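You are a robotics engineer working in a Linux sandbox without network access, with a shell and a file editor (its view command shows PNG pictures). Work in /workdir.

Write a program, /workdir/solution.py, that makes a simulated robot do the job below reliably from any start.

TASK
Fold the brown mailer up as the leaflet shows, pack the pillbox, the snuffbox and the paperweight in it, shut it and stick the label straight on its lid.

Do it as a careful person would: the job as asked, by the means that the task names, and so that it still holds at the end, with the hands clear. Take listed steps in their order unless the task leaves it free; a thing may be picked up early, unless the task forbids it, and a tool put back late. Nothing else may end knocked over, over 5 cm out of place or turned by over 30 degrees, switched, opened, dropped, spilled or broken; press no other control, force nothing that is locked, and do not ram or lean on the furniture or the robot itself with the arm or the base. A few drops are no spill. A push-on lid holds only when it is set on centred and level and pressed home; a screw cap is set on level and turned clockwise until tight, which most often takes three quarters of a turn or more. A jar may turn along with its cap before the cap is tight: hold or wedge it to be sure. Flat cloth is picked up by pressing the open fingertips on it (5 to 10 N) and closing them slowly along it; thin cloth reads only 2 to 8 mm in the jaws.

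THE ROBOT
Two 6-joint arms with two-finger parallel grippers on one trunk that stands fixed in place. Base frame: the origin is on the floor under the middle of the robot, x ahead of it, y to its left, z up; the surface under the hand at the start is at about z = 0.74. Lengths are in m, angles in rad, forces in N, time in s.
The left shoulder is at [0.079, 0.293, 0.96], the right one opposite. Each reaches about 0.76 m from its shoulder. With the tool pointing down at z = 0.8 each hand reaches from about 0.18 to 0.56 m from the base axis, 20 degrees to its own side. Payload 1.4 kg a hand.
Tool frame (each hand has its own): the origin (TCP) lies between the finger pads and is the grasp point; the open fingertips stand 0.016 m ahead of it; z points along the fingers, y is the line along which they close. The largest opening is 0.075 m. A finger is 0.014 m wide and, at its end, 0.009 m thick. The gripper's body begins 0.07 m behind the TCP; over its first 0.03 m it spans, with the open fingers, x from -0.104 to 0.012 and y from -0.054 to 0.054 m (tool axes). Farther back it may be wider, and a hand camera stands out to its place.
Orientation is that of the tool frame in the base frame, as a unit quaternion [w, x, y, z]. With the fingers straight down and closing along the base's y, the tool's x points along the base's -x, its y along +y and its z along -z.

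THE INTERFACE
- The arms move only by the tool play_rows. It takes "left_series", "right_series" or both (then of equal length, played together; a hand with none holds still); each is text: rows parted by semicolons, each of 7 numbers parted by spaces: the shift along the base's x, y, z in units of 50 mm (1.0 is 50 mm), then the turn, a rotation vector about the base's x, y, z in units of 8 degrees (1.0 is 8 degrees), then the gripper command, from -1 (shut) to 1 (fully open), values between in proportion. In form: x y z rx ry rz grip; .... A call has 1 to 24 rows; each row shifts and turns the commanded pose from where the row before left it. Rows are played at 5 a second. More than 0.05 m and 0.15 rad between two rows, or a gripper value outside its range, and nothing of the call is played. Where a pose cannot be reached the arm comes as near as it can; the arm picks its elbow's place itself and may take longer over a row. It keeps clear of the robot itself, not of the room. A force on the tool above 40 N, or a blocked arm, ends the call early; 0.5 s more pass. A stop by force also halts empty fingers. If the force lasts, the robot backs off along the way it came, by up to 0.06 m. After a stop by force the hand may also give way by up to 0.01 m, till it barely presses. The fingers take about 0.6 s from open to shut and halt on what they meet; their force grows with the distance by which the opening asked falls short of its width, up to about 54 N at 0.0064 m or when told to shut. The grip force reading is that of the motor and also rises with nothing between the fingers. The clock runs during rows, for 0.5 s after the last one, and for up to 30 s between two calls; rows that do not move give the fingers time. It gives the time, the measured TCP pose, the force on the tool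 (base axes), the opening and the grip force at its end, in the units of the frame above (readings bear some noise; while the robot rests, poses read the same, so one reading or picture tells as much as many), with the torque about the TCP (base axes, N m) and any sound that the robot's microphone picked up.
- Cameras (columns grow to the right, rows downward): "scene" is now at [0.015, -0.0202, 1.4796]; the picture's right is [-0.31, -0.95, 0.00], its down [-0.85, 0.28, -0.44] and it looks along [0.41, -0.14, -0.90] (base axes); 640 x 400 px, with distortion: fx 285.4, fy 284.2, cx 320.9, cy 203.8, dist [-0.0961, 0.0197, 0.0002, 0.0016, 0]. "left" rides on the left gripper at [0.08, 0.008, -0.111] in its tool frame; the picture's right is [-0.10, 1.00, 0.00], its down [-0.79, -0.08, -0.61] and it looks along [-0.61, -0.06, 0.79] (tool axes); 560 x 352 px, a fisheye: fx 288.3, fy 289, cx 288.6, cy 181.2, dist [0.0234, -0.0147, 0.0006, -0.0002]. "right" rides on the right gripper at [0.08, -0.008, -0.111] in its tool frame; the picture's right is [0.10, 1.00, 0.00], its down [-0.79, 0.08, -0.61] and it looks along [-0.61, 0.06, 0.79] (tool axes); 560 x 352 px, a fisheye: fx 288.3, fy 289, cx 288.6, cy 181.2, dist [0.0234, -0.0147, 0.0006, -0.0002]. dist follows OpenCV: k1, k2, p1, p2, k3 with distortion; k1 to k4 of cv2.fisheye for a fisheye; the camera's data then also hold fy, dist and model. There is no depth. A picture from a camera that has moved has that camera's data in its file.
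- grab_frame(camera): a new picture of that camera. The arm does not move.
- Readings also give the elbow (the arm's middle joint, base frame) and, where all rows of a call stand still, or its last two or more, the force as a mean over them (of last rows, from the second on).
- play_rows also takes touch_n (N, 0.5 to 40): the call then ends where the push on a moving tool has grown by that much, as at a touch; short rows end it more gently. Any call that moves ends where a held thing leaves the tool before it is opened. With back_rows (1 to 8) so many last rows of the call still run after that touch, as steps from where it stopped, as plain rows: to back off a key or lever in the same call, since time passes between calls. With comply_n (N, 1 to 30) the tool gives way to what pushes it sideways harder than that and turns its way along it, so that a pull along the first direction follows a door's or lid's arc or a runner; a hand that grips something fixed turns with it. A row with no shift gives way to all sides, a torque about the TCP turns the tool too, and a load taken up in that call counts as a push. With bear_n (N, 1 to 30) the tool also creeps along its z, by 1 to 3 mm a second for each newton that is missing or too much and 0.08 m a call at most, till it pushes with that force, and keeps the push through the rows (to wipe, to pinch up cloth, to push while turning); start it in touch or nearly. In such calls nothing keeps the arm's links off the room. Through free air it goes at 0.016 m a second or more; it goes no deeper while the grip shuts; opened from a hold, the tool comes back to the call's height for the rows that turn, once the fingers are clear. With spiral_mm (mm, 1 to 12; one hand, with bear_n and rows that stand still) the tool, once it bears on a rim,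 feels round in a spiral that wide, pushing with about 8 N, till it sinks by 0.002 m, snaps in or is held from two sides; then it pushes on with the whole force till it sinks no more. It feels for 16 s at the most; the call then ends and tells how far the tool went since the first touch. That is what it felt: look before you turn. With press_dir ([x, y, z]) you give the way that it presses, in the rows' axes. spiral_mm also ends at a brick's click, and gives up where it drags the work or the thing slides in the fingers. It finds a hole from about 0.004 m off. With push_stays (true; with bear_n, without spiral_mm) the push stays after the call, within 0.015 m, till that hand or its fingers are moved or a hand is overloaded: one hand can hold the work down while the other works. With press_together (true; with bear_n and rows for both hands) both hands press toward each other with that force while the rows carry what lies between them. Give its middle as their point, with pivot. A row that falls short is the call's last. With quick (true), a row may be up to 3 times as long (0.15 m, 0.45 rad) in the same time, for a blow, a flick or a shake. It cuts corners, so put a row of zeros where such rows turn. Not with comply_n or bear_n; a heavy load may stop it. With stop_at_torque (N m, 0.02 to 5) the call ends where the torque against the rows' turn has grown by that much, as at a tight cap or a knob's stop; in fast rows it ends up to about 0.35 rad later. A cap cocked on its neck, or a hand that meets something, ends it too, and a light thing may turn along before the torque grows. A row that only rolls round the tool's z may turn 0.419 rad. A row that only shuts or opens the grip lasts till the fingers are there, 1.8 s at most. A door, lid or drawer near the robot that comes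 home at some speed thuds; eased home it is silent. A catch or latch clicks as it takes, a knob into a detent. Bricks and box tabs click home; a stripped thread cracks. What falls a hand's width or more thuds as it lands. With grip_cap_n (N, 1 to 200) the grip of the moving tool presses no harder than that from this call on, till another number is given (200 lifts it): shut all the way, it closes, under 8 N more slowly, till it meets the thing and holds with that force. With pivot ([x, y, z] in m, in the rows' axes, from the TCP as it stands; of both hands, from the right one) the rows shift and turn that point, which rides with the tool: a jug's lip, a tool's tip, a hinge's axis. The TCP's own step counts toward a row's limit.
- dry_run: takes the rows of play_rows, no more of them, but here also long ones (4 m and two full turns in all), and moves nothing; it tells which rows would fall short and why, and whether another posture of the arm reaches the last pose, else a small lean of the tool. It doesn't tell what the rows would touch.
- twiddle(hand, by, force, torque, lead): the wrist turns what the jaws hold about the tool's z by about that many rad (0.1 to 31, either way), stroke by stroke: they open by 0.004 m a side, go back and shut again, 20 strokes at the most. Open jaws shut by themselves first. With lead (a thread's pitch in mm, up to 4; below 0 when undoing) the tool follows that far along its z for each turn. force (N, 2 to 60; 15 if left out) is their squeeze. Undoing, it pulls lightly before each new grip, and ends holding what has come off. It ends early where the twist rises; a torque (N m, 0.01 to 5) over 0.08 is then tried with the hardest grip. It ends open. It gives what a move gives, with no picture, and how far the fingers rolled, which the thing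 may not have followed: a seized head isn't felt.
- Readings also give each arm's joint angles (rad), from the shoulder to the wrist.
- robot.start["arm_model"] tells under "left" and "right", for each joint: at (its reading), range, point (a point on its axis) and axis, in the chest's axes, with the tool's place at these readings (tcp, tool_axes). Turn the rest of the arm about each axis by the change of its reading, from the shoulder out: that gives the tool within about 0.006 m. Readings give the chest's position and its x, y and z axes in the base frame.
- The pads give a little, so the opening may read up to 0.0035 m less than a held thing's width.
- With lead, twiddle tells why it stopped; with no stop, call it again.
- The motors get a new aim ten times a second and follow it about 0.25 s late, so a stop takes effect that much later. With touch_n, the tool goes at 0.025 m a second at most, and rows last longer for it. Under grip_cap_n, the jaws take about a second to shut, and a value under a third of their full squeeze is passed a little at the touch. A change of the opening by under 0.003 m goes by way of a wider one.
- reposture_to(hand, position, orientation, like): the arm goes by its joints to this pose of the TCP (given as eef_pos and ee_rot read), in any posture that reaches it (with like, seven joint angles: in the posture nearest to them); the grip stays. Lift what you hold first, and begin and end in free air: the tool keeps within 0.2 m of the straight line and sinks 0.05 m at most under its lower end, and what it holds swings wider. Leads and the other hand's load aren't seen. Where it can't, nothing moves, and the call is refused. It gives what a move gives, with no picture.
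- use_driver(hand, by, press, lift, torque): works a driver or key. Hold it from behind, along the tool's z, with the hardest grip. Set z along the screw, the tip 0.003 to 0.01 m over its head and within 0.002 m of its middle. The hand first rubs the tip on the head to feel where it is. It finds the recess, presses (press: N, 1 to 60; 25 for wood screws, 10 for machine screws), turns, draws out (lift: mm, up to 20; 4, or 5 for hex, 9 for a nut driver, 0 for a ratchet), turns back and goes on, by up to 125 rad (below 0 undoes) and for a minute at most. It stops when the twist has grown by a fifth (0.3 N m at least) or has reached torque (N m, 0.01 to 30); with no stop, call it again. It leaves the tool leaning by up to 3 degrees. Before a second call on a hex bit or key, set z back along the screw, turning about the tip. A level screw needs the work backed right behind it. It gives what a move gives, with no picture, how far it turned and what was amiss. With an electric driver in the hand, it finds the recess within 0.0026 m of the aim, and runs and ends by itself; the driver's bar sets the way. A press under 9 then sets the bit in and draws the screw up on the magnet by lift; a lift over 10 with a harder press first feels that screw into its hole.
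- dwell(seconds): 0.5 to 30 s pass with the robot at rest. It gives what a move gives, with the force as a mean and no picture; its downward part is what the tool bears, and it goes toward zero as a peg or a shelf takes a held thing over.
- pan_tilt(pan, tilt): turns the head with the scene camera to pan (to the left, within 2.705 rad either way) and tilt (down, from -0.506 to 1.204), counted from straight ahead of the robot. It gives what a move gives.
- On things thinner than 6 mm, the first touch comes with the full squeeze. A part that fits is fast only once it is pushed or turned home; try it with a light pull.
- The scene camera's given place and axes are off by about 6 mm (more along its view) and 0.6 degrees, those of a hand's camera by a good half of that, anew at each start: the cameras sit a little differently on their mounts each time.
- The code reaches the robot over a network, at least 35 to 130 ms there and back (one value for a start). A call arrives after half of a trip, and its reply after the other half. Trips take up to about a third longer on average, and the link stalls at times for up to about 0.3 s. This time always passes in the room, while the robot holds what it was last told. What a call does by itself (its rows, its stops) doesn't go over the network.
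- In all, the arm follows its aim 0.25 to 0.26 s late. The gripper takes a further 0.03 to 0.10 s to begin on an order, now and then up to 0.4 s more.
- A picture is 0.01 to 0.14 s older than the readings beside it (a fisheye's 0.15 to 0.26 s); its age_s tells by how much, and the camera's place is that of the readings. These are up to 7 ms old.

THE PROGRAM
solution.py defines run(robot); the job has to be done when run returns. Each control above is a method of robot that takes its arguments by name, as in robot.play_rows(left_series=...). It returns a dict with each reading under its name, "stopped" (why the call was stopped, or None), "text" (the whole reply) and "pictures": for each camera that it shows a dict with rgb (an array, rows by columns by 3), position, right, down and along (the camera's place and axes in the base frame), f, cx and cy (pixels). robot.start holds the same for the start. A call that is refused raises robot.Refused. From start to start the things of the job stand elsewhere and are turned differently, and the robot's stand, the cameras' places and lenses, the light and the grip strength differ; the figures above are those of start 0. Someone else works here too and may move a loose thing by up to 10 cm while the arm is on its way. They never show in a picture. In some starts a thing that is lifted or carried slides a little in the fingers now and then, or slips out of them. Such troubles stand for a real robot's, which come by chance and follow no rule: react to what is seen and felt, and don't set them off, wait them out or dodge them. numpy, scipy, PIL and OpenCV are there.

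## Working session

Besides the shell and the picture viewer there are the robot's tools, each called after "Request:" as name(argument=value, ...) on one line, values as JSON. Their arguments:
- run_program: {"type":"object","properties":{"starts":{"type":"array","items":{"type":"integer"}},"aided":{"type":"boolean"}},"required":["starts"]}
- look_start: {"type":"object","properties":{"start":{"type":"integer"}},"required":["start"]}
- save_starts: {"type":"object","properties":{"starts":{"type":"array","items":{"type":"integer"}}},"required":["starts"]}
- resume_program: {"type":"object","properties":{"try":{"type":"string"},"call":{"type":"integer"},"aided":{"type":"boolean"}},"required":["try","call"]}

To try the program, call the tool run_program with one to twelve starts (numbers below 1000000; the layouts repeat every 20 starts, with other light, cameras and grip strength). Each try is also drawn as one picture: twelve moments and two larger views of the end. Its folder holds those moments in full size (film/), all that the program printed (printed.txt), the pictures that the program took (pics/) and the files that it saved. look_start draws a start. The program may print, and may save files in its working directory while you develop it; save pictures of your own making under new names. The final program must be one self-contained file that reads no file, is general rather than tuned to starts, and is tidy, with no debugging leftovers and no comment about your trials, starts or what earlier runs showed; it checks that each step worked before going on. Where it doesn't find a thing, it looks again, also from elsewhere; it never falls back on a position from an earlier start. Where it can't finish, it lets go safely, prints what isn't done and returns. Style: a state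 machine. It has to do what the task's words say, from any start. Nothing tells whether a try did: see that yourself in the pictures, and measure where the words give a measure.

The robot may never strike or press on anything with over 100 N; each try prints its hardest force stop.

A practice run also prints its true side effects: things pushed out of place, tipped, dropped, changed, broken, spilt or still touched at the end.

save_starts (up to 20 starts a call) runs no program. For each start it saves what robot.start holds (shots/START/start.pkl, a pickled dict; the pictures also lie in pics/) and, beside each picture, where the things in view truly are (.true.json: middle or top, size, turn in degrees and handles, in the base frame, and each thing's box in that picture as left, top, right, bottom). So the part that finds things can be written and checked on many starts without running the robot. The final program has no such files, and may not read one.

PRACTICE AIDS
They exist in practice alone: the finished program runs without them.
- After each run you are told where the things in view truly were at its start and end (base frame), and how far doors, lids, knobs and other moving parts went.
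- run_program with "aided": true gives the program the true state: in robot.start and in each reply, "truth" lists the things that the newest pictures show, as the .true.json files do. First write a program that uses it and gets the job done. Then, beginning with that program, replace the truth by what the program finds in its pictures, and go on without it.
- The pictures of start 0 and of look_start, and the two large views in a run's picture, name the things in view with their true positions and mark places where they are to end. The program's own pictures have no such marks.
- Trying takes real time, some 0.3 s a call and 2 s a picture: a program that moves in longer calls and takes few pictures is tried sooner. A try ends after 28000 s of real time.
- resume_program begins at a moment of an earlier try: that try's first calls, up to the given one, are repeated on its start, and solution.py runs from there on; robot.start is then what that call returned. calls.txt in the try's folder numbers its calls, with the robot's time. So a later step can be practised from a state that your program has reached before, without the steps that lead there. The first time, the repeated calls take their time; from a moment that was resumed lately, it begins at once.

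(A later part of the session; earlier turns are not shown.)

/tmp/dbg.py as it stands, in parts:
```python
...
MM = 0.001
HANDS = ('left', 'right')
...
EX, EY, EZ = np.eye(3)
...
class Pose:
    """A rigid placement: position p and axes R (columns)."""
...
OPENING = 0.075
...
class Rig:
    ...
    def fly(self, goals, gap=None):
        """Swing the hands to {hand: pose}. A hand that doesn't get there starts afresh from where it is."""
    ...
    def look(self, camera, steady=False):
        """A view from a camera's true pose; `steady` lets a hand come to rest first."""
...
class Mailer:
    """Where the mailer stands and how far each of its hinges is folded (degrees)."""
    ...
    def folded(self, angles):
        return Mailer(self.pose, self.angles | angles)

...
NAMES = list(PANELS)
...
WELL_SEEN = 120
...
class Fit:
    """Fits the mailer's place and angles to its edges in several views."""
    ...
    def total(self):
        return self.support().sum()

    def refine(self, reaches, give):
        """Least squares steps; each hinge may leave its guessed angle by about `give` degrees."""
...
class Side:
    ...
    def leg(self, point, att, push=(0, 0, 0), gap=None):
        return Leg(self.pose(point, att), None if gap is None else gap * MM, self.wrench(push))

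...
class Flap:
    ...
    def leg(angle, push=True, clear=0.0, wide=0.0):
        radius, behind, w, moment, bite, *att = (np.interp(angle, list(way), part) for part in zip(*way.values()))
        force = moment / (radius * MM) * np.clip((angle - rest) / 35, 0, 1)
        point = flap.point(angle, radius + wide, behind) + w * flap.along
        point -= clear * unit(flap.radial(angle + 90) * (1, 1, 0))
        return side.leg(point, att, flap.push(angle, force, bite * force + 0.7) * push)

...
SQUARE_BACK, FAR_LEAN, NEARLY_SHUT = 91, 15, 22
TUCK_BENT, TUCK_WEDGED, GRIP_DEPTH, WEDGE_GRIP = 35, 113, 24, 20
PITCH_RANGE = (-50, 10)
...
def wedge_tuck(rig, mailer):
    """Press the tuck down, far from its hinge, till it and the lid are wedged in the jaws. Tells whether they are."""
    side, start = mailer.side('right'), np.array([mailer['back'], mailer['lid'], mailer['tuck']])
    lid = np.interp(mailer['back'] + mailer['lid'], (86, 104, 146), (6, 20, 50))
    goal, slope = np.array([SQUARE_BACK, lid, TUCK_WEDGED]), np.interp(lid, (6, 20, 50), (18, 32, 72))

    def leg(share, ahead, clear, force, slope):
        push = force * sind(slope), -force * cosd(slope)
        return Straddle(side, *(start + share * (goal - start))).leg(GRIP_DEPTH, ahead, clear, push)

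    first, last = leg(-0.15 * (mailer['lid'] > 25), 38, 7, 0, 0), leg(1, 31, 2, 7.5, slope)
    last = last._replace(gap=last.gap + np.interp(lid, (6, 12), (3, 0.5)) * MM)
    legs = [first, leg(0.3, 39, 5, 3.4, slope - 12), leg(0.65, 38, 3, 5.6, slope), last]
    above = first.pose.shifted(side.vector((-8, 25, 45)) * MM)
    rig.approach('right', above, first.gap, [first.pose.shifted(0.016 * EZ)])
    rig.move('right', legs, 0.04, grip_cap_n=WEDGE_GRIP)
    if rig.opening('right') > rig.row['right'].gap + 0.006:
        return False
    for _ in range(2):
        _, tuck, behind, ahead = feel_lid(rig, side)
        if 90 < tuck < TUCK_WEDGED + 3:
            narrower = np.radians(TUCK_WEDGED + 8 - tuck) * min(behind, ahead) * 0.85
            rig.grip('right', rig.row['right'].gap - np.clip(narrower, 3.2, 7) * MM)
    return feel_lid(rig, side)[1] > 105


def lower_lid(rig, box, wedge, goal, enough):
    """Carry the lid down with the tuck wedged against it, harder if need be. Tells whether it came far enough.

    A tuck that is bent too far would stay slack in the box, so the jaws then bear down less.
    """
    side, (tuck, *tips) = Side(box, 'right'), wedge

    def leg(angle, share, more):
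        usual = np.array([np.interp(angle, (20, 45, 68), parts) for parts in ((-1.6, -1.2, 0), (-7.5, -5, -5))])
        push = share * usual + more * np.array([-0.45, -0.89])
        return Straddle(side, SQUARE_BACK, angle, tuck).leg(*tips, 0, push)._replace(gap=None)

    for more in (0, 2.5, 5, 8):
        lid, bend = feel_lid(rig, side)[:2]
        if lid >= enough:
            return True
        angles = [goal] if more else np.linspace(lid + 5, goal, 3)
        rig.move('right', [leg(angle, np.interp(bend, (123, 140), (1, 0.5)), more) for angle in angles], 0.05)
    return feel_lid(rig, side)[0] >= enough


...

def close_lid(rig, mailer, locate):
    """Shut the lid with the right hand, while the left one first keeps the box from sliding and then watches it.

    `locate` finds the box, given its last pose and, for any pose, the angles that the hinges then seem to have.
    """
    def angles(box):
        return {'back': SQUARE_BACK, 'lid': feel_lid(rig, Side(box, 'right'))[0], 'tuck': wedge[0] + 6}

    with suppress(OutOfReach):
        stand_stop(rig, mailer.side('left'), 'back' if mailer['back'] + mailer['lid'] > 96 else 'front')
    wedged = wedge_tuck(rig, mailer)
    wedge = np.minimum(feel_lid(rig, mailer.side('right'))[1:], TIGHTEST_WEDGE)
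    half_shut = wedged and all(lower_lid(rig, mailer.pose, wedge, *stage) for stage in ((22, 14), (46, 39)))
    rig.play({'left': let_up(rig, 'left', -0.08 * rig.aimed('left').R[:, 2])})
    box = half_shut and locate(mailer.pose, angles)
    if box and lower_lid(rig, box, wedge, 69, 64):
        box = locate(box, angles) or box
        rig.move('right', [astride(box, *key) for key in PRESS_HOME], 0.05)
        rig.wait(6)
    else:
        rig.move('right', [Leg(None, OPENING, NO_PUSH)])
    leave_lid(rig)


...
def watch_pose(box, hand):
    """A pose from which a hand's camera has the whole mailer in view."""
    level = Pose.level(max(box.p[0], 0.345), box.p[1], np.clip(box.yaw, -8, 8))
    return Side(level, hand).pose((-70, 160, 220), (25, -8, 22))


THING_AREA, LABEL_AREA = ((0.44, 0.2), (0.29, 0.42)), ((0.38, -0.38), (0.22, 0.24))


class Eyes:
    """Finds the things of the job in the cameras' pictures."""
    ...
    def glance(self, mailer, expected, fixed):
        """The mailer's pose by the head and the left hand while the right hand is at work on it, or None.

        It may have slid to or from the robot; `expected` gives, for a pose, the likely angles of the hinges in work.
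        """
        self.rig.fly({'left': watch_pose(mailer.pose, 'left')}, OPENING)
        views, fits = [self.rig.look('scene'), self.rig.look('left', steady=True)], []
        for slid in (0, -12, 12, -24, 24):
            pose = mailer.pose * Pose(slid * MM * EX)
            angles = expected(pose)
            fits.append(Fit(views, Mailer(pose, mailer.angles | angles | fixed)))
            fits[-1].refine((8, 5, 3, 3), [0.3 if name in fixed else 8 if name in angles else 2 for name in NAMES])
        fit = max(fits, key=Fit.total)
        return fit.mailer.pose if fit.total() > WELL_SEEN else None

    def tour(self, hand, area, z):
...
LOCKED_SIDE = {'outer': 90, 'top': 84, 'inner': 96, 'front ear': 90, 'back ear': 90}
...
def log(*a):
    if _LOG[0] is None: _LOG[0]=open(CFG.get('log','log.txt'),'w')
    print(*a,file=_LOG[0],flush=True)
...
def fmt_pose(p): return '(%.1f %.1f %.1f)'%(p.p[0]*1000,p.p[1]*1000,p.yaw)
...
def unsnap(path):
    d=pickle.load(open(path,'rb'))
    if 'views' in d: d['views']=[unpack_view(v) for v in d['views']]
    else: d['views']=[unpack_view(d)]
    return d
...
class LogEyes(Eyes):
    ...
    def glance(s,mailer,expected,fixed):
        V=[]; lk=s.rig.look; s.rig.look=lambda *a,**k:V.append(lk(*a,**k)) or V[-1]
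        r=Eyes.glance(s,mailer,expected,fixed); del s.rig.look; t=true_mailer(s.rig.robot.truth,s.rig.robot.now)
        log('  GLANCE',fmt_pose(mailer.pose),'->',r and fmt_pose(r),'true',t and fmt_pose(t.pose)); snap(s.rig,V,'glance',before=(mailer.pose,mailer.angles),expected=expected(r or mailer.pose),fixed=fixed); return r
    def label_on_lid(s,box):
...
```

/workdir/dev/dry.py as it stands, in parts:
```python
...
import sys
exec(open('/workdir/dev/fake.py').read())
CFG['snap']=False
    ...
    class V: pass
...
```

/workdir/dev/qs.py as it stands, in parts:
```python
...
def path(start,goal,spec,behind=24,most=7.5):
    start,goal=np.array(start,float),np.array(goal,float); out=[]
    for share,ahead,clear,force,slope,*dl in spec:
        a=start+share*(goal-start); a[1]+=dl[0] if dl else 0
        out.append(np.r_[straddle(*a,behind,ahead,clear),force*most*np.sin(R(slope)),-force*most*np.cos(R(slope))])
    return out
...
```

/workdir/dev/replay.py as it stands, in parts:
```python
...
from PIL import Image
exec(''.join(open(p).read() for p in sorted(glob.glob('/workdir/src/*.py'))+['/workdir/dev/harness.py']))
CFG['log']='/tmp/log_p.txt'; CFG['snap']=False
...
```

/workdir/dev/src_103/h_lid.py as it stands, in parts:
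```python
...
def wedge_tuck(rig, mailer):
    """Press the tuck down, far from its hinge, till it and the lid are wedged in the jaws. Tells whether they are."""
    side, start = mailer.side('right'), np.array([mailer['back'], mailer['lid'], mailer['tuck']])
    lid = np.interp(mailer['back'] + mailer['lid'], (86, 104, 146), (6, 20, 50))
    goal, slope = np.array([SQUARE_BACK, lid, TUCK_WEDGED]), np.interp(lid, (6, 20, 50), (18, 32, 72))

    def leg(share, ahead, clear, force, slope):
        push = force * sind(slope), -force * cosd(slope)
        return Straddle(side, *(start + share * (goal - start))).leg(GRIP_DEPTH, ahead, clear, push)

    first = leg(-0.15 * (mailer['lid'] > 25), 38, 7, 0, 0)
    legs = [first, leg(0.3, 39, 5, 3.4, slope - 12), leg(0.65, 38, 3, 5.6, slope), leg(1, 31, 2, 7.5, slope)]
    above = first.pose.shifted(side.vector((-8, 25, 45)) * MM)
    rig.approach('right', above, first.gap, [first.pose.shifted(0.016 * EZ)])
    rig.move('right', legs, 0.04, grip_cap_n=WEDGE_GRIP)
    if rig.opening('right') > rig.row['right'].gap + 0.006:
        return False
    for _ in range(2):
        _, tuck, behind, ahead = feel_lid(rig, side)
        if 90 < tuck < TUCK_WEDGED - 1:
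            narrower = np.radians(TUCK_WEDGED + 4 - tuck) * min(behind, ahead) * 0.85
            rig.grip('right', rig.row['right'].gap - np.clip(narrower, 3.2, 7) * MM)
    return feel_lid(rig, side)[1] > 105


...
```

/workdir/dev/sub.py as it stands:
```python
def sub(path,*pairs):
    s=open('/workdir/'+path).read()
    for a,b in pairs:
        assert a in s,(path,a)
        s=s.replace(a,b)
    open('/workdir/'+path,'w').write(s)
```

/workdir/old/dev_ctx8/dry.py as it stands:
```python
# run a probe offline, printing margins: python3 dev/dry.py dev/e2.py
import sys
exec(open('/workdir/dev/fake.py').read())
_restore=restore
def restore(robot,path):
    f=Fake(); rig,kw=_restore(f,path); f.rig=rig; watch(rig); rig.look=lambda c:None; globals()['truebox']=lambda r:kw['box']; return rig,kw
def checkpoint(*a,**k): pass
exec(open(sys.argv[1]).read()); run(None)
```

```bash
cd /workdir; cat > /tmp/ch.py <<'E'
import sys; sys.path.insert(0,'/workdir/dev')
from sub import sub
sub('src/h_lid.py',
("""    first, last = leg(-0.15 * (mailer['lid'] > 25), 38, 7, 0, 0), leg(1, 31, 2, 7.5, slope)
    last = last._replace(gap=last.gap + np.interp(lid, (6, 12), (3, 0.5)) * MM)
""","""    first = leg(-0.15 * (mailer['lid'] > 25), 38, 7, 0, 0)
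    last = leg(1, 31, 2, np.interp(lid, (6, 12), (6.4, 7.5)), slope)
"""),
("np.interp(bend, (123, 140), (1, 0.5))","np.interp(bend, (121, 140), (1, 0.55))"),
("TUCK_BENT, TUCK_WEDGED, GRIP_DEPTH, WEDGE_GRIP = 35, 113, 24, 20","TUCK_BENT, TUCK_CLEAR, TUCK_WEDGED, GRIP_DEPTH, WEDGE_GRIP = 35, 96, 113, 24, 20"),
("""    `locate` finds the box, given its last pose and, for any pose, the angles that the hinges then seem to have.
""","""    `glance` finds the mailer, given its last pose and, for any pose, the angles that the hinges then seem to have.
    The lid is pressed home only if the tuck is seen to be bent far enough to pass behind the front wall.
"""),
("def close_lid(rig, mailer, locate):","def close_lid(rig, mailer, glance):"),
("""'tuck': wedge[0] + 6}

""","""'tuck': wedge[0] + 6}

    def locate(box):
        seen = glance(box, angles)
        return seen.pose if seen and seen['tuck'] > TUCK_CLEAR else None

"""),
("""    box = half_shut and locate(mailer.pose, angles)
    if box and lower_lid(rig, box, wedge, 69, 64):
        box = locate(box, angles) or box
        rig.move""","""    box = half_shut and locate(mailer.pose)
    box = box and lower_lid(rig, box, wedge, 69, 64) and locate(box)
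    if box:
        rig.move"""))
sub('src/j_zeyes.py',
('''        """The mailer's pose by the head and the left hand while the right hand is at work on it, or None.
''','''        """The mailer by the head and the left hand while the right hand is at work on its lid, or None.
'''),
("""        self.rig.fly({'left': watch_pose(mailer.pose, 'left')}, OPENING)
        views, fits = [self.rig.look('scene'), self.rig.look('left', steady=True)], []
        for slid in (0, -12, 12, -24, 24):
            pose = mailer.pose * Pose(slid * MM * EX)
            angles = expected(pose)
            fits.append(Fit(views, Mailer(pose, mailer.angles | angles | fixed)))
            fits[-1].refine((8, 5, 3, 3), [0.3 if name in fixed else 8 if name in angles else 2 for name in NAMES])
        fit = max(fits, key=Fit.total)
        return fit.mailer.pose if fit.total() > WELL_SEEN else None
""","""        def fitted(guess):
            fit = Fit(views, guess)
            fit.refine((8, 5, 3, 3), [0.3 if name in fixed else 8 if name in in_work else 2 for name in NAMES])
            return fit

        self.rig.fly({'left': watch_pose(mailer.pose, 'left')}, OPENING)
        views, in_work = [self.rig.look('scene'), self.rig.look('left', steady=True)], expected(mailer.pose)
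        poses = [mailer.pose * Pose(slid * MM * EX) for slid in (0, -12, 12, -24, 24)]
        held = max((fitted(Mailer(pose, mailer.angles | expected(pose) | fixed)) for pose in poses), key=Fit.total)
        best = max([held, *(fitted(held.mailer.folded({'tuck': tuck})) for tuck in SLIPPED_TUCKS)], key=Fit.total)
        return best.mailer if best.total() > WELL_SEEN else None
"""),
("""((0.38, -0.38), (0.22, 0.24))
""","""((0.38, -0.38), (0.22, 0.24))
SLIPPED_TUCKS = (45, 65, 85)
"""))
sub('dev/harness.py',
("log('  GLANCE',fmt_pose(mailer.pose),'->',r and fmt_pose(r),","log('  GLANCE',fmt_pose(mailer.pose),'->',r and fmt_pose(r.pose)+' lid %d tuck %d'%(r['lid'],r['tuck']),"),
("expected=expected(r or mailer.pose)","expected=expected((r or mailer).pose)"))
E
python3 /tmp/ch.py && python3 dev/build.py dev/harness.py dev/x1.py && cp solution.py /tmp/dbg.py; cat > /tmp/gl_eval2.py <<'E'
import sys,glob; sys.path.insert(0,'/tmp')
from dbg import *
FIXED={f'{h} {n}':a for h in HANDS for n,a in LOCKED_SIDE.items()}|{f'{h} wing':88 for h in HANDS}
for f in sorted(glob.glob('/tmp/ps_*.pkl')):
    d=unsnap(f); V=dict(zip(('scene','left'),d['views']))
    class R: pass
    r=R(); r.fly=lambda *a:None; r.look=lambda c,steady=False:V[c]
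    t=Mailer(*d['fit'])
    for off in (0,6):
        m=Eyes(r).glance(Mailer(*d['before']),lambda p:dict(back=91,lid=t['lid']+off,tuck=133),FIXED)
        print(f[8:-4],off,'ref',round(t['lid']),round(t['tuck']),'->',m and (round(m['lid']),round(m['tuck']),fmt_pose(m.pose)),fmt_pose(t.pose))
E
python3 /tmp/gl_eval2.py; sed -n '/^def wedge_tuck/,/^def astride/p;/^def close_lid/,/^def is_shut/p' src/h_lid.py; cat dev/dry.py | head -40
```

```text
1020_499 0 ref 40 131 -> (41, 131, '(390.4 -4.0 -1.8)') (390.6 -4.2 -1.9)
1020_499 6 ref 40 131 -> (41, 131, '(390.4 -4.0 -1.8)') (390.6 -4.2 -1.9)
1022_499 0 ref 44 131 -> (44, 131, '(403.8 -2.8 -1.0)') (403.9 -3.0 -1.0)
1022_499 6 ref 44 131 -> (44, 131, '(404.0 -2.8 -1.1)') (403.9 -3.0 -1.0)
1023_506 0 ref 39 133 -> (39, 133, '(390.0 -2.6 -1.7)') (390.1 -2.6 -1.6)
1023_506 6 ref 39 133 -> (40, 133, '(390.1 -2.5 -1.6)') (390.1 -2.6 -1.6)
1024_503 0 ref 40 132 -> (40, 132, '(391.1 -3.2 -0.3)') (391.2 -3.3 -0.3)
1024_503 6 ref 40 132 -> (40, 133, '(391.0 -3.2 -0.2)') (391.2 -3.3 -0.3)
1032_510 0 ref 55 128 -> (56, 128, '(385.6 2.4 -0.4)') (385.6 2.2 -0.3)
1032_510 6 ref 55 128 -> (56, 128, '(385.6 2.4 -0.4)') (385.6 2.2 -0.3)
1035_510 0 ref 42 133 -> (42, 133, '(390.2 -7.3 -1.0)') (390.2 -7.2 -1.0)
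1035_510 6 ref 42 133 -> (43, 133, '(390.4 -7.3 -1.1)') (390.2 -7.2 -1.0)
1037_494 0 ref 35 135 -> (35, 134, '(381.7 -1.2 -6.0)') (381.8 -1.3 -6.1)
1037_494 6 ref 35 135 -> (38, 135, '(381.8 -1.2 -6.0)') (381.8 -1.3 -6.1)
1037_504 0 ref 49 86 -> (49, 85, '(365.7 -2.7 -10.5)') (366.2 -2.7 -10.3)
1037_504 6 ref 49 86 -> (49, 85, '(365.7 -2.7 -10.4)') (366.2 -2.7 -10.3)
1038_507 0 ref 38 131 -> (37, 131, '(394.6 -0.2 -0.8)') (394.6 -0.2 -0.9)
1038_507 6 ref 38 131 -> (38, 131, '(394.7 -0.2 -0.8)') (394.6 -0.2 -0.9)
1040_490 0 ref 40 132 -> (40, 132, '(392.0 -3.9 -4.0)') (392.1 -4.1 -4.0)
1040_490 6 ref 40 132 -> (41, 133, '(392.1 -3.9 -3.9)') (392.1 -4.1 -4.0)
1042_487 0 ref 37 112 -> (37, 114, '(390.8 -3.1 0.2)') (391.3 -3.3 0.3)
1042_487 6 ref 37 112 -> (38, 114, '(390.9 -3.0 0.2)') (391.3 -3.3 0.3)
1042_511 0 ref 67 70 -> (66, 71, '(378.9 -7.2 -0.9)') (379.2 -7.5 -0.9)
1042_511 6 ref 67 70 -> (66, 71, '(378.8 -7.2 -0.9)') (379.2 -7.5 -0.9)
def wedge_tuck(rig, mailer):
    """Press the tuck down, far from its hinge, till it and the lid are wedged in the jaws. Tells whether they are."""
    side, start = mailer.side('right'), np.array([mailer['back'], mailer['lid'], mailer['tuck']])
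    lid = np.interp(mailer['back'] + mailer['lid'], (86, 104, 146), (6, 20, 50))
    goal, slope = np.array([SQUARE_BACK, lid, TUCK_WEDGED]), np.interp(lid, (6, 20, 50), (18, 32, 72))

    def leg(share, ahead, clear, force, slope):
        push = force * sind(slope), -force * cosd(slope)
        return Straddle(side, *(start + share * (goal - start))).leg(GRIP_DEPTH, ahead, clear, push)

    first = leg(-0.15 * (mailer['lid'] > 25), 38, 7, 0, 0)
    last = leg(1, 31, 2, np.interp(lid, (6, 12), (6.4, 7.5)), slope)
    legs = [first, leg(0.3, 39, 5, 3.4, slope - 12), leg(0.65, 38, 3, 5.6, slope), last]
    above = first.pose.shifted(side.vector((-8, 25, 45)) * MM)
    rig.approach('right', above, first.gap, [first.pose.shifted(0.016 * EZ)])
    rig.move('right', legs, 0.04, grip_cap_n=WEDGE_GRIP)
    if rig.opening('right') > rig.row['right'].gap + 0.006:
        return False
    for _ in range(2):
        _, tuck, behind, ahead = feel_lid(rig, side)
        if 90 < tuck < TUCK_WEDGED + 3:
            narrower = np.radians(TUCK_WEDGED + 8 - tuck) * min(behind, ahead) * 0.85
            rig.grip('right', rig.row['right'].gap - np.clip(narrower, 3.2, 7) * MM)
    return feel_lid(rig, side)[1] > 105


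def lower_lid(rig, box, wedge, goal, enough):
    """Carry the lid down with the tuck wedged against it, harder if need be. Tells whether it came far enough.

    A tuck that is bent too far would stay slack in the box, so the jaws then bear down less.
    """
    side, (tuck, *tips) = Side(box, 'right'), wedge

    def leg(angle, share, more):
        usual = np.array([np.interp(angle, (20, 45, 68), parts) for parts in ((-1.6, -1.2, 0), (-7.5, -5, -5))])
        push = share * usual + more * np.array([-0.45, -0.89])
        return Straddle(side, SQUARE_BACK, angle, tuck).leg(*tips, 0, push)._replace(gap=None)

    for more in (0, 2.5, 5, 8):
        lid, bend = feel_lid(rig, side)[:2]
        if lid >= enough:
            return True
        angles = [goal] if more else np.linspace(lid + 5, goal, 3)
        rig.move('right', [leg(angle, np.interp(bend, (121, 140), (1, 0.55)), more) for angle in angles], 0.05)
    return feel_lid(rig, side)[0] >= enough


def astride(box, lid, tuck, ahead, down):
def close_lid(rig, mailer, glance):
    """Shut the lid with the right hand, while the left one first keeps the box from sliding and then watches it.

    `glance` finds the mailer, given its last pose and, for any pose, the angles that the hinges then seem to have.
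    The lid is pressed home only if the tuck is seen to be bent far enough to pass behind the front wall.
    """
    def angles(box):
        return {'back': SQUARE_BACK, 'lid': feel_lid(rig, Side(box, 'right'))[0], 'tuck': wedge[0] + 6}

    def locate(box):
        seen = glance(box, angles)
        return seen.pose if seen and seen['tuck'] > TUCK_CLEAR else None

    with suppress(OutOfReach):
        stand_stop(rig, mailer.side('left'), 'back' if mailer['back'] + mailer['lid'] > 96 else 'front')
    wedged = wedge_tuck(rig, mailer)
    wedge = np.minimum(feel_lid(rig, mailer.side('right'))[1:], TIGHTEST_WEDGE)
    half_shut = wedged and all(lower_lid(rig, mailer.pose, wedge, *stage) for stage in ((22, 14), (46, 39)))
    rig.play({'left': let_up(rig, 'left', -0.08 * rig.aimed('left').R[:, 2])})
    box = half_shut and locate(mailer.pose)
    box = box and lower_lid(rig, box, wedge, 69, 64) and locate(box)
    if box:
        rig.move('right', [astride(box, *key) for key in PRESS_HOME], 0.05)
        rig.wait(6)
    else:
        rig.move('right', [Leg(None, OPENING, NO_PUSH)])
    leave_lid(rig)


def is_shut(mailer, gape=2.5):
# whole job offline on a layout: python3 dev/dry.py N [middle] ; prints tight margins
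import sys
exec(open('/workdir/dev/fake.py').read())
CFG['snap']=False
def dry(n,middle=None,verbose=True,state='find_label',stop=None,every=3,prep=None):
    T=things(n); f=Fake(); f.start=start(n); job=Job(f); rig=f.rig=job.rig; JOB[0]=job; rig.look=lambda *a,**k:None
    m=T['brown mailer']; W=dict(m=Mailer(Pose.level(*m['centre'][:2],m['yaw']+90)),spots={k:Pose.level(*T[k]['centre'][:2],T[k]['yaw']) for k in THINGS},
        label=Pose.level(*T['label']['centre'][:2],T['label']['yaw']+90,LABEL_Z),held=None)
    job.mailer=W['m']; job.label=W['label']; G=globals(); saved={k:G[k] for k in('slide_box','drag_blank','drag_box','carry','pick')}
    for k in('slide_box','drag_blank','drag_box'):
        def w(rig,box,goal,*a,k=k): saved[k](rig,box,goal,*a); W['m']=Mailer(goal,W['m'].angles)
        G[k]=w
    def pick_(rig,spot,grasp):
        W['held']=min(W['spots'],key=lambda k:np.linalg.norm(W['spots'][k].p-spot)); W['g']=grasp; G['holds']=lambda *a:True
        if verbose: print('  pick',W['held'],spot*1000,grasp)
        return saved['pick'](rig,spot,grasp)
    def carry_(rig,grasp,way):
        r=saved['carry'](rig,grasp,way); p=(way[-1]*Pose((0,0,-0.006))).p; s=W['spots'][W['held']]
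        W['spots'][W['held']]=Pose.level(*p[:2],s.yaw+np.degrees(np.arctan2(-way[-1].R[0,1],way[-1].R[1,1]))-W['g'].yaw); return r
    G['pick'],G['carry']=pick_,carry_
    class E(Eyes):
        def survey(s,mailer,expected,fixed): W['m']=W['m'].folded(expected); s.watch(mailer.pose); return W['m']
        def label_on_lid(s,box): return Pose()
        def glance(s,m,*a): s.rig.fly({'left':watch_pose(m.pose,'left')},OPENING); return m.pose
    class V: pass
    G['find_thing']=lambda v,n,*a:(W['spots'][n],1); G['find_label']=lambda *a:(W['label'],1); G['fit_label']=lambda v,l:(l,1)
    sw=rig.swing
    def swing(h,goal,gap=None,after=None):
        r=sw(h,goal,gap,after); d=rig.turn_joints(h,goal,0,after or rig.row[h])
        if len(r)!=len(d) and verbose: print('    detour',W['state'],sys._getframe(1).f_code.co_name,h,len(d),len(r))
        return r
    rig.swing=swing
    job.eyes=E(rig); orig=rig.play; out=[]; seen=set(); low={h:[] for h in HANDS}; feeder=W['label']*Pose((0.0453,0,-0.0375))
    def play(rows,*a,**k):
        N=max(len(r) for r in rows.values()); R={h:(rows[h]+[rows[h][-1]]*N)[:N] if h in rows else [rig.row[h]]*N for h in HANDS}; M={}
        fr=sys._getframe(1)
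        while fr.f_code.co_name in('move','grip','stroke','play','approach'): fr=fr.f_back
        name=fr.f_code.co_name; tag='%s/%s:%d'%(W['state'],name,fr.f_lineno-fr.f_code.co_firstlineno)
        def note(k,v,w=''):
            if k not in M or v<M[k][0]: M[k]=(v,w)
```

```bash
cd /workdir; sed -i "s/OPENING); return m.pose/OPENING); return m.folded({'tuck':125})/" dev/dry.py; timeout 300 python3 dev/dry.py 2 | tail -8 | cut -c1-200; cp -r src dev/src_106
```

```text
  pick paperweight [545. 325. 740.] Grasp(yaw=-30, lean=35, width=0.038)
  pick snuffbox [395. 325. 740.] Grasp(yaw=-15.0, lean=29, width=0.034)
fold_wings/fold_wing:13                l.lim 6(j4) real 11(cam)
    detour fold_tuck fly right 14 16
    detour shut_lid hold_down left 11 13
shut_lid/hold_down:7                   l.card 0(tip/front)
stick_label/hold_down:7                l.card -2(tip/lid)
layout 2 middle 0.000 Hold(roll=-90, slant=0, pitch=55) []
```

Request:
run_program(starts=[1020,1022,1037,1038,1040,1042,1025,172,1007,1019,1023,206], aided=true)

```text
start 1020: the program ran to its end; ended at 1094 s after 537 calls; force stops 2, the hardest at 40 N; side effects: none; picture: runs/106_start1020/film.png
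truly, at the start (base frame, m): brown mailer middle [0.33, -0.073, 0.741], turned -83.0 degrees; pillbox middle [0.241, 0.11, 0.751], turned -53.0 degrees; brown mailer inside top [0.333, -0.073, 0.743], turned -83.0 degrees; snuffbox middle [0.573, 0.23, 0.751], turned 42.0 degrees; paperweight middle [0.346, 0.192, 0.751], turned 153.0 degrees; label middle [0.425, -0.435, 0.815], turned -109.0 degrees; brown mailer left inner wall middle [0.308, 0.113, 0.742], turned to 0.0 degrees (shut 90.0, open 0.0); brown mailer left wall top middle [0.311, 0.083, 0.741], turned to -0.0 degrees (shut 90.0, open 0.0); brown mailer right front ear middle [0.266, -0.199, 0.741], turned to -0.0 degrees (shut 90.0, open 0.0); brown mailer right outer wall middle [0.344, -0.198, 0.741], turned to -0.0 degrees (shut 90.0, open 0.0); brown mailer left outer wall middle [0.315, 0.052, 0.741], turned to -0.0 degrees (shut 90.0, open 0.0); brown mailer front wall middle [0.251, -0.082, 0.742], turned to 0.0 degrees (shut 90.0, open 0.0); brown mailer right wall top middle [0.348, -0.229, 0.741], turned to -0.0 degrees (shut 90.0, open 0.0); brown mailer left back ear middle [0.393, 0.052, 0.741], turned to 0.0 degrees (shut 90.0, open 0.0); brown mailer left front ear middle [0.239, 0.035, 0.742], turned to 0.0 degrees (shut 90.0, open 0.0); brown mailer right back ear middle [0.42, -0.181, 0.741], turned to 0.0 degrees (shut 90.0, open 0.0)
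truly, at the end (base frame, m): label middle [0.435, -0.025, 0.796], turned -61.0 degrees; label feeder middle [0.468, -0.45, 0.777], turned -109.0 degrees; brown mailer left wall top middle [0.376, 0.08, 0.797], turned to 81.7 degrees (shut 90.0, open 0.0); brown mailer left outer wall middle [0.375, 0.082, 0.769], turned to 89.5 degrees (shut 90.0, open 0.0); brown mailer left inner wall middle [0.378, 0.076, 0.771], turned to 97.5 degrees (shut 90.0, open 0.0); brown mailer left lid wing middle [0.381, 0.073, 0.774], turned to 88.9 degrees (shut 90.0, open 0.0); brown mailer right wall top middle [0.47, -0.087, 0.797], turned to 82.6 degrees (shut 90.0, open 0.0); brown mailer right outer wall middle [0.471, -0.089, 0.769], turned to 89.5 degrees (shut 90.0, open 0.0); brown mailer right inner wall middle [0.468, -0.083, 0.771], turned to 96.6 degrees (shut 90.0, open 0.0)
truly, parts that move: brown mailer left inner wall turns from 90 (shut) to 0 (open) degrees: 0 at the start, 0 to 108.3 on the way, 97.5 at the end; brown mailer left wall top turns from 90 (shut) to 0 (open) degrees: -0 at the start, -0.6 to 99.1 on the way, 81.7 at the end; brown mailer right front ear turns from 90 (shut) to 0 (open) degrees: -0 at the start, -25.7 to 151.3 on the way, 89.4 at the end; brown mailer right outer wall turns from 90 (shut) to 0 (open) degrees: -0 at the start, -0.1 to 90.5 on the way, 89.5 at the end; brown mailer left outer wall turns from 90 (shut) to 0 (open) degrees: -0 at the start, -0.1 to 90.5 on the way, 89.5 at the end; brown mailer front wall turns from 90 (shut) to 0 (open) degrees: 0 at the start, 0 to 147.4 on the way, 87.7 at the end; brown mailer right wall top turns from 90 (shut) to 0 (open) degrees: -0 at the start, -0.5 to 98.7 on the way, 82.6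 at the end; brown mailer left back ear turns from 90 (shut) to 0 (open) degrees: 0 at the start, -37.5 to 148.9 on the way, 89.5 at the end
end t=1093 cpu=120 F=88 B=91 lid=91 tuck=88 Lw=89 Rw=89 | (423.0 -3.5 29.4)

start 1022: the program ran to its end; ended at 1117 s after 553 calls; force stops 3, the hardest at 40 N; side effects: none; picture: runs/106_start1022/film.png
truly, at the start (base frame, m): brown mailer middle [0.262, -0.159, 0.741], turned -86.0 degrees; pillbox middle [0.466, 0.242, 0.751], turned 96.0 degrees; brown mailer inside top [0.266, -0.158, 0.743], turned -86.0 degrees; snuffbox middle [0.224, 0.207, 0.751], turned 72.0 degrees; paperweight middle [0.438, 0.104, 0.751], turned -84.0 degrees; label middle [0.438, -0.447, 0.815], turned -83.0 degrees; brown mailer right back ear middle [0.347, -0.271, 0.741], turned to 0.0 degrees (shut 90.0, open 0.0); brown mailer back wall middle [0.341, -0.154, 0.741], turned to -0.0 degrees (shut 90.0, open 0.0); brown mailer right lid wing middle [0.426, -0.255, 0.741], turned to 0.0 degrees (shut 90.0, open 0.0); brown mailer right outer wall middle [0.271, -0.284, 0.741], turned to -0.0 degrees (shut 90.0, open 0.0); brown mailer lid middle [0.419, -0.149, 0.741], turned to -0.0 degrees (shut 90.0, open 0.0); brown mailer right wall top middle [0.273, -0.315, 0.741], turned to -0.0 degrees (shut 90.0, open 0.0); brown mailer right inner wall middle [0.274, -0.345, 0.741], turned to 0.0 degrees (shut 90.0, open 0.0); brown mailer left inner wall middle [0.25, 0.028, 0.741], turned to -0.0 degrees (shut 90.0, open 0.0); brown mailer tuck flap middle [0.492, -0.144, 0.741], turned to -0.0 degrees (shut 90.0, open 0.0); brown mailer right front ear middle [0.193, -0.281, 0.741], turned to -0.0 degrees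 (shut 90.0, open 0.0)
truly, at the end (base frame, m): label middle [0.445, -0.032, 0.796], turned -61.0 degrees; label feeder middle [0.483, -0.442, 0.777], turned -83.0 degrees; brown mailer left wall top middle [0.382, 0.074, 0.797], turned to 80.8 degrees (shut 90.0, open 0.0); brown mailer left outer wall middle [0.381, 0.076, 0.769], turned to 89.6 degrees (shut 90.0, open 0.0); brown mailer left inner wall middle [0.384, 0.07, 0.771], turned to 98.4 degrees (shut 90.0, open 0.0); brown mailer left lid wing middle [0.387, 0.067, 0.774], turned to 88.9 degrees (shut 90.0, open 0.0); brown mailer right wall top middle [0.476, -0.092, 0.797], turned to 84.0 degrees (shut 90.0, open 0.0); brown mailer right outer wall middle [0.477, -0.095, 0.769], turned to 89.5 degrees (shut 90.0, open 0.0); brown mailer right inner wall middle [0.474, -0.089, 0.771], turned to 95.2 degrees (shut 90.0, open 0.0)
truly, parts that move: brown mailer right back ear turns from 90 (shut) to 0 (open) degrees: 0 at the start, -38 to 148.8 on the way, 89.4 at the end; brown mailer back wall turns from 90 (shut) to 0 (open) degrees: -0 at the start, -0 to 149.3 on the way, 91.4 at the end; brown mailer right lid wing turns from 90 (shut) to 0 (open) degrees: 0 at the start, -0.6 to 144.7 on the way, 88.9 at the end; brown mailer right outer wall turns from 90 (shut) to 0 (open) degrees: -0 at the start, -0 to 90.7 on the way, 89.5 at the end; brown mailer lid turns from 90 (shut) to 0 (open) degrees: -0 at the start, -1.8 to 91.3 on the way, 91.2 at the end; brown mailer right wall top turns from 90 (shut) to 0 (open) degrees: -0 at the start, -0.5 to 98 on the way, 84 at the end; brown mailer right inner wall turns from 90 (shut) to 0 (open) degrees: 0 at the start, 0 to 111 on the way,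 95.2 at the end; brown mailer left inner wall turns from 90 (shut) to 0 (open) degrees: -0 at the start, -0 to 108.4 on the way, 98.4 at the end
end t=1116 cpu=117 F=89 B=91 lid=91 tuck=88 Lw=89 Rw=89 | (429.0 -9.3 29.4)

start 1037: the program ran to its end; ended at 1039 s after 508 calls; force stops 2, the hardest at 40 N; side effects: none; picture: runs/106_start1037/film.png
truly, at the start (base frame, m): brown mailer middle [0.27, -0.012, 0.741], turned -73.0 degrees; pillbox middle [0.213, 0.335, 0.751], turned -85.0 degrees; brown mailer inside top [0.274, -0.011, 0.743], turned -73.0 degrees; snuffbox middle [0.329, 0.216, 0.751], turned 19.0 degrees; paperweight middle [0.252, 0.232, 0.751], turned -21.0 degrees; label middle [0.463, -0.358, 0.815], turned -71.0 degrees; brown mailer right outer wall middle [0.306, -0.133, 0.741], turned to -0.0 degrees (shut 90.0, open 0.0); brown mailer right front ear middle [0.229, -0.147, 0.741], turned to -0.0 degrees (shut 90.0, open 0.0); brown mailer front wall middle [0.194, -0.035, 0.741], turned to 0.0 degrees (shut 90.0, open 0.0); brown mailer left back ear middle [0.31, 0.123, 0.741], turned to 0.0 degrees (shut 90.0, open 0.0); brown mailer right wall top middle [0.315, -0.162, 0.741], turned to -0.0 degrees (shut 90.0, open 0.0); brown mailer left wall top middle [0.225, 0.138, 0.741], turned to -0.0 degrees (shut 90.0, open 0.0); brown mailer left inner wall middle [0.216, 0.167, 0.741], turned to -0.0 degrees (shut 90.0, open 0.0); brown mailer left outer wall middle [0.234, 0.109, 0.741], turned to -0.0 degrees (shut 90.0, open 0.0); brown mailer right back ear middle [0.378, -0.102, 0.741], turned to 0.0 degrees (shut 90.0, open 0.0); brown mailer right inner wall middle [0.324, -0.191, 0.741],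 turned to 0.0 degrees (shut 90.0, open 0.0)
truly, at the end (base frame, m): label middle [0.425, -0.03, 0.796], turned -61.0 degrees; label feeder middle [0.506, -0.343, 0.777], turned -71.0 degrees; brown mailer left wall top middle [0.366, 0.076, 0.797], turned to 82.2 degrees (shut 90.0, open 0.0); brown mailer left outer wall middle [0.364, 0.079, 0.769], turned to 89.5 degrees (shut 90.0, open 0.0); brown mailer left inner wall middle [0.367, 0.073, 0.771], turned to 97.0 degrees (shut 90.0, open 0.0); brown mailer left lid wing middle [0.37, 0.07, 0.774], turned to 88.9 degrees (shut 90.0, open 0.0); brown mailer right wall top middle [0.459, -0.089, 0.797], turned to 81.2 degrees (shut 90.0, open 0.0); brown mailer right outer wall middle [0.461, -0.092, 0.769], turned to 89.6 degrees (shut 90.0, open 0.0); brown mailer right inner wall middle [0.457, -0.086, 0.771], turned to 97.9 degrees (shut 90.0, open 0.0)
truly, parts that move: brown mailer right outer wall turns from 90 (shut) to 0 (open) degrees: -0 at the start, -0 to 90.5 on the way, 89.6 at the end; brown mailer right front ear turns from 90 (shut) to 0 (open) degrees: -0 at the start, -24.7 to 153.4 on the way, 89.4 at the end; brown mailer front wall turns from 90 (shut) to 0 (open) degrees: 0 at the start, 0 to 147.1 on the way, 88.9 at the end; brown mailer left back ear turns from 90 (shut) to 0 (open) degrees: 0 at the start, -43.8 to 154.5 on the way, 89.4 at the end; brown mailer right wall top turns from 90 (shut) to 0 (open) degrees: -0 at the start, -0.6 to 99.5 on the way, 81.2 at the end; brown mailer left wall top turns from 90 (shut) to 0 (open) degrees: -0 at the start, -0.8 to 99.3 on the way, 82.2 at the end; brown mailer left inner wall turns from 90 (shut) to 0 (open) degrees: -0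 at the start, -0 to 110.3 on the way, 97 at the end; brown mailer left outer wall turns from 90 (shut) to 0 (open) degrees: -0 at the start, -0.1 to 90.5 on the way, 89.5 at the end
end t=1038 cpu=112 F=89 B=91 lid=91 tuck=88 Lw=89 Rw=89 | (412.4 -6.5 29.5)

start 1038: the program ran to its end; ended at 1053 s after 513 calls; force stops 0; side effects: none; picture: runs/106_start1038/film.png
truly, at the start (base frame, m): brown mailer middle [0.366, 0.024, 0.741], turned -88.0 degrees; pillbox middle [0.281, 0.282, 0.751], turned 143.0 degrees; brown mailer inside top [0.37, 0.024, 0.743], turned -88.0 degrees; snuffbox middle [0.4, 0.284, 0.751], turned 130.0 degrees; paperweight middle [0.48, 0.285, 0.751], turned 120.0 degrees; label middle [0.505, -0.415, 0.815], turned -120.0 degrees; brown mailer right front ear middle [0.293, -0.097, 0.741], turned to -0.0 degrees (shut 90.0, open 0.0); brown mailer right outer wall middle [0.371, -0.102, 0.741], turned to -0.0 degrees (shut 90.0, open 0.0); brown mailer right wall top middle [0.373, -0.133, 0.741], turned to -0.0 degrees (shut 90.0, open 0.0); brown mailer right inner wall middle [0.374, -0.163, 0.741], turned to 0.0 degrees (shut 90.0, open 0.0); brown mailer front wall middle [0.287, 0.02, 0.741], turned to 0.0 degrees (shut 90.0, open 0.0); brown mailer right back ear middle [0.448, -0.09, 0.741], turned to 0.0 degrees (shut 90.0, open 0.0); brown mailer back wall middle [0.445, 0.027, 0.741], turned to -0.0 degrees (shut 90.0, open 0.0); brown mailer left front ear middle [0.284, 0.138, 0.741], turned to -0.0 degrees (shut 90.0, open 0.0); brown mailer left wall top middle [0.36, 0.18, 0.741], turned to -0.0 degrees (shut 90.0, open 0.0); brown mailer left inner wall middle [0.358, 0.21, 0.741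], turned to -0.0 degrees (shut 90.0, open 0.0)
truly, at the end (base frame, m): label middle [0.436, -0.018, 0.796], turned -60.0 degrees; label feeder middle [0.545, -0.438, 0.777], turned -120.0 degrees; brown mailer left wall top middle [0.379, 0.085, 0.797], turned to 83.2 degrees (shut 90.0, open 0.0); brown mailer left outer wall middle [0.377, 0.088, 0.769], turned to 89.5 degrees (shut 90.0, open 0.0); brown mailer left inner wall middle [0.381, 0.082, 0.771], turned to 96.0 degrees (shut 90.0, open 0.0); brown mailer left lid wing middle [0.383, 0.079, 0.774], turned to 88.9 degrees (shut 90.0, open 0.0); brown mailer right wall top middle [0.473, -0.081, 0.797], turned to 85.6 degrees (shut 90.0, open 0.0); brown mailer right outer wall middle [0.474, -0.083, 0.769], turned to 89.5 degrees (shut 90.0, open 0.0); brown mailer right inner wall middle [0.471, -0.077, 0.77], turned to 93.6 degrees (shut 90.0, open 0.0); brown mailer right lid wing middle [0.469, -0.073, 0.774], turned to 88.9 degrees (shut 90.0, open 0.0)
truly, parts that move: brown mailer right front ear turns from 90 (shut) to 0 (open) degrees: -0 at the start, -22.2 to 143.7 on the way, 89.4 at the end; brown mailer right outer wall turns from 90 (shut) to 0 (open) degrees: -0 at the start, -0 to 90.8 on the way, 89.5 at the end; brown mailer right wall top turns from 90 (shut) to 0 (open) degrees: -0 at the start, -0.5 to 94.7 on the way, 85.6 at the end; brown mailer right inner wall turns from 90 (shut) to 0 (open) degrees: 0 at the start, 0 to 109.1 on the way, 93.6 at the end; brown mailer front wall turns from 90 (shut) to 0 (open) degrees: 0 at the start, 0 to 146.2 on the way, 89 at the end; brown mailer right back ear turns from 90 (shut) to 0 (open) degrees: 0 at the start, -36.3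 to 142.8 on the way, 89.4 at the end; brown mailer back wall turns from 90 (shut) to 0 (open) degrees: -0 at the start, -0 to 149 on the way, 91.4 at the end; brown mailer left front ear turns from 90 (shut) to 0 (open) degrees: -0 at the start, -22.2 to 154.4 on the way, 89.4 at the end
end t=1053 cpu=115 F=89 B=91 lid=91 tuck=88 Lw=89 Rw=89 | (425.8 2.3 29.5)

start 1040: the program ran to its end; ended at 1051 s after 515 calls; force stops 0; side effects: none; picture: runs/106_start1040/film.png
truly, at the start (base frame, m): brown mailer middle [0.33, -0.073, 0.741], turned -83.0 degrees; pillbox middle [0.241, 0.11, 0.751], turned -53.0 degrees; brown mailer inside top [0.333, -0.073, 0.743], turned -83.0 degrees; snuffbox middle [0.573, 0.23, 0.751], turned 42.0 degrees; paperweight middle [0.346, 0.192, 0.751], turned 153.0 degrees; label middle [0.425, -0.435, 0.815], turned -109.0 degrees; brown mailer left wall top middle [0.311, 0.083, 0.741], turned to -0.0 degrees (shut 90.0, open 0.0); brown mailer left inner wall middle [0.308, 0.113, 0.742], turned to 0.0 degrees (shut 90.0, open 0.0); brown mailer left outer wall middle [0.315, 0.052, 0.741], turned to -0.0 degrees (shut 90.0, open 0.0); brown mailer right outer wall middle [0.344, -0.198, 0.741], turned to -0.0 degrees (shut 90.0, open 0.0); brown mailer right wall top middle [0.348, -0.229, 0.741], turned to -0.0 degrees (shut 90.0, open 0.0); brown mailer right back ear middle [0.42, -0.181, 0.741], turned to 0.0 degrees (shut 90.0, open 0.0); brown mailer left back ear middle [0.393, 0.052, 0.741], turned to 0.0 degrees (shut 90.0, open 0.0); brown mailer right inner wall middle [0.351, -0.259, 0.741], turned to -0.0 degrees (shut 90.0, open 0.0); brown mailer right front ear middle [0.266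, -0.199, 0.741], turned to -0.0 degrees (shut 90.0, open 0.0); brown mailer left front ear middle [0.239, 0.035, 0.742], turned to 0.0 degrees (shut 90.0, open 0.0)
truly, at the end (base frame, m): label middle [0.434, -0.008, 0.796], turned -61.0 degrees; label feeder middle [0.468, -0.45, 0.777], turned -109.0 degrees; brown mailer left wall top middle [0.374, 0.097, 0.797], turned to 82.8 degrees (shut 90.0, open 0.0); brown mailer left outer wall middle [0.372, 0.1, 0.769], turned to 89.5 degrees (shut 90.0, open 0.0); brown mailer left inner wall middle [0.376, 0.094, 0.771], turned to 96.4 degrees (shut 90.0, open 0.0); brown mailer left lid wing middle [0.379, 0.091, 0.774], turned to 88.9 degrees (shut 90.0, open 0.0); brown mailer right wall top middle [0.468, -0.068, 0.797], turned to 82.9 degrees (shut 90.0, open 0.0); brown mailer right outer wall middle [0.47, -0.071, 0.769], turned to 89.5 degrees (shut 90.0, open 0.0); brown mailer right inner wall middle [0.466, -0.065, 0.771], turned to 96.3 degrees (shut 90.0, open 0.0)
truly, parts that move: brown mailer left wall top turns from 90 (shut) to 0 (open) degrees: -0 at the start, -0.6 to 98.8 on the way, 82.8 at the end; brown mailer left inner wall turns from 90 (shut) to 0 (open) degrees: 0 at the start, 0 to 108.9 on the way, 96.4 at the end; brown mailer left outer wall turns from 90 (shut) to 0 (open) degrees: -0 at the start, -0 to 90.5 on the way, 89.5 at the end; brown mailer right outer wall turns from 90 (shut) to 0 (open) degrees: -0 at the start, -0 to 90.6 on the way, 89.5 at the end; brown mailer right wall top turns from 90 (shut) to 0 (open) degrees: -0 at the start, -0.5 to 99 on the way, 82.9 at the end; brown mailer right back ear turns from 90 (shut) to 0 (open) degrees: 0 at the start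, -41 to 145.8 on the way, 89.5 at the end; brown mailer left back ear turns from 90 (shut) to 0 (open) degrees: 0 at the start, -42.6 to 146 on the way, 89.4 at the end; brown mailer right inner wall turns from 90 (shut) to 0 (open) degrees: -0 at the start, -0 to 110.6 on the way, 96.3 at the end
end t=1051 cpu=116 F=89 B=91 lid=91 tuck=88 Lw=89 Rw=89 | (421.0 14.5 29.7)

start 1042: the program ran to its end; ended at 1094 s after 523 calls; force stops 1, the hardest at 40 N; side effects: none; picture: runs/106_start1042/film.png
truly, at the start (base frame, m): brown mailer middle [0.262, -0.159, 0.741], turned -86.0 degrees; pillbox middle [0.466, 0.242, 0.751], turned 96.0 degrees; brown mailer inside top [0.266, -0.158, 0.743], turned -86.0 degrees; snuffbox middle [0.224, 0.207, 0.751], turned 72.0 degrees; paperweight middle [0.438, 0.104, 0.751], turned -84.0 degrees; label middle [0.438, -0.447, 0.815], turned -83.0 degrees; brown mailer left inner wall middle [0.25, 0.028, 0.741], turned to -0.0 degrees (shut 90.0, open 0.0); brown mailer left wall top middle [0.252, -0.002, 0.741], turned to -0.0 degrees (shut 90.0, open 0.0); brown mailer left back ear middle [0.332, -0.037, 0.741], turned to 0.0 degrees (shut 90.0, open 0.0); brown mailer left outer wall middle [0.254, -0.033, 0.741], turned to -0.0 degrees (shut 90.0, open 0.0); brown mailer back wall middle [0.341, -0.154, 0.741], turned to -0.0 degrees (shut 90.0, open 0.0); brown mailer left lid wing middle [0.412, -0.042, 0.741], turned to 0.0 degrees (shut 90.0, open 0.0); brown mailer front wall middle [0.184, -0.164, 0.741], turned to 0.0 degrees (shut 90.0, open 0.0); brown mailer lid middle [0.419, -0.149, 0.741], turned to -0.0 degrees (shut 90.0, open 0.0); brown mailer right back ear middle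 [0.347, -0.271, 0.741], turned to 0.0 degrees (shut 90.0, open 0.0); brown mailer right outer wall middle [0.271, -0.284, 0.741], turned to -0.0 degrees (shut 90.0, open 0.0)
truly, at the end (base frame, m): label middle [0.428, -0.024, 0.796], turned -61.0 degrees; label feeder middle [0.483, -0.442, 0.777], turned -83.0 degrees; brown mailer left wall top middle [0.369, 0.082, 0.797], turned to 83.6 degrees (shut 90.0, open 0.0); brown mailer left outer wall middle [0.367, 0.085, 0.769], turned to 89.5 degrees (shut 90.0, open 0.0); brown mailer left inner wall middle [0.371, 0.079, 0.771], turned to 95.6 degrees (shut 90.0, open 0.0); brown mailer left lid wing middle [0.373, 0.076, 0.774], turned to 88.9 degrees (shut 90.0, open 0.0); brown mailer right wall top middle [0.461, -0.084, 0.797], turned to 81.8 degrees (shut 90.0, open 0.0); brown mailer right outer wall middle [0.463, -0.087, 0.769], turned to 89.5 degrees (shut 90.0, open 0.0); brown mailer right inner wall middle [0.459, -0.081, 0.771], turned to 97.4 degrees (shut 90.0, open 0.0)
truly, parts that move: brown mailer left inner wall turns from 90 (shut) to 0 (open) degrees: -0 at the start, -0 to 108.1 on the way, 95.6 at the end; brown mailer left wall top turns from 90 (shut) to 0 (open) degrees: -0 at the start, -0.8 to 98.9 on the way, 83.6 at the end; brown mailer left back ear turns from 90 (shut) to 0 (open) degrees: 0 at the start, -36.2 to 151.8 on the way, 89.5 at the end; brown mailer left outer wall turns from 90 (shut) to 0 (open) degrees: -0 at the start, -0.1 to 90.6 on the way, 89.5 at the end; brown mailer back wall turns from 90 (shut) to 0 (open) degrees: -0 at the start, -0 to 148.4 on the way, 91.4 at the end; brown mailer left lid wing turns from 90 (shut) to 0 (open) degrees: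 0 at the start, 0 to 143.4 on the way, 88.9 at the end; brown mailer front wall turns from 90 (shut) to 0 (open) degrees: 0 at the start, 0 to 147.2 on the way, 89 at the end; brown mailer lid turns from 90 (shut) to 0 (open) degrees: -0 at the start, -1.8 to 92.5 on the way, 91.2 at the end
end t=1093 cpu=114 F=89 B=91 lid=91 tuck=88 Lw=89 Rw=89 | (415.0 -1.0 29.0)

start 1025: the program ran to its end; ended at 1060 s after 521 calls; force stops 3, the hardest at 40 N; side effects: none; picture: runs/106_start1025/film.png
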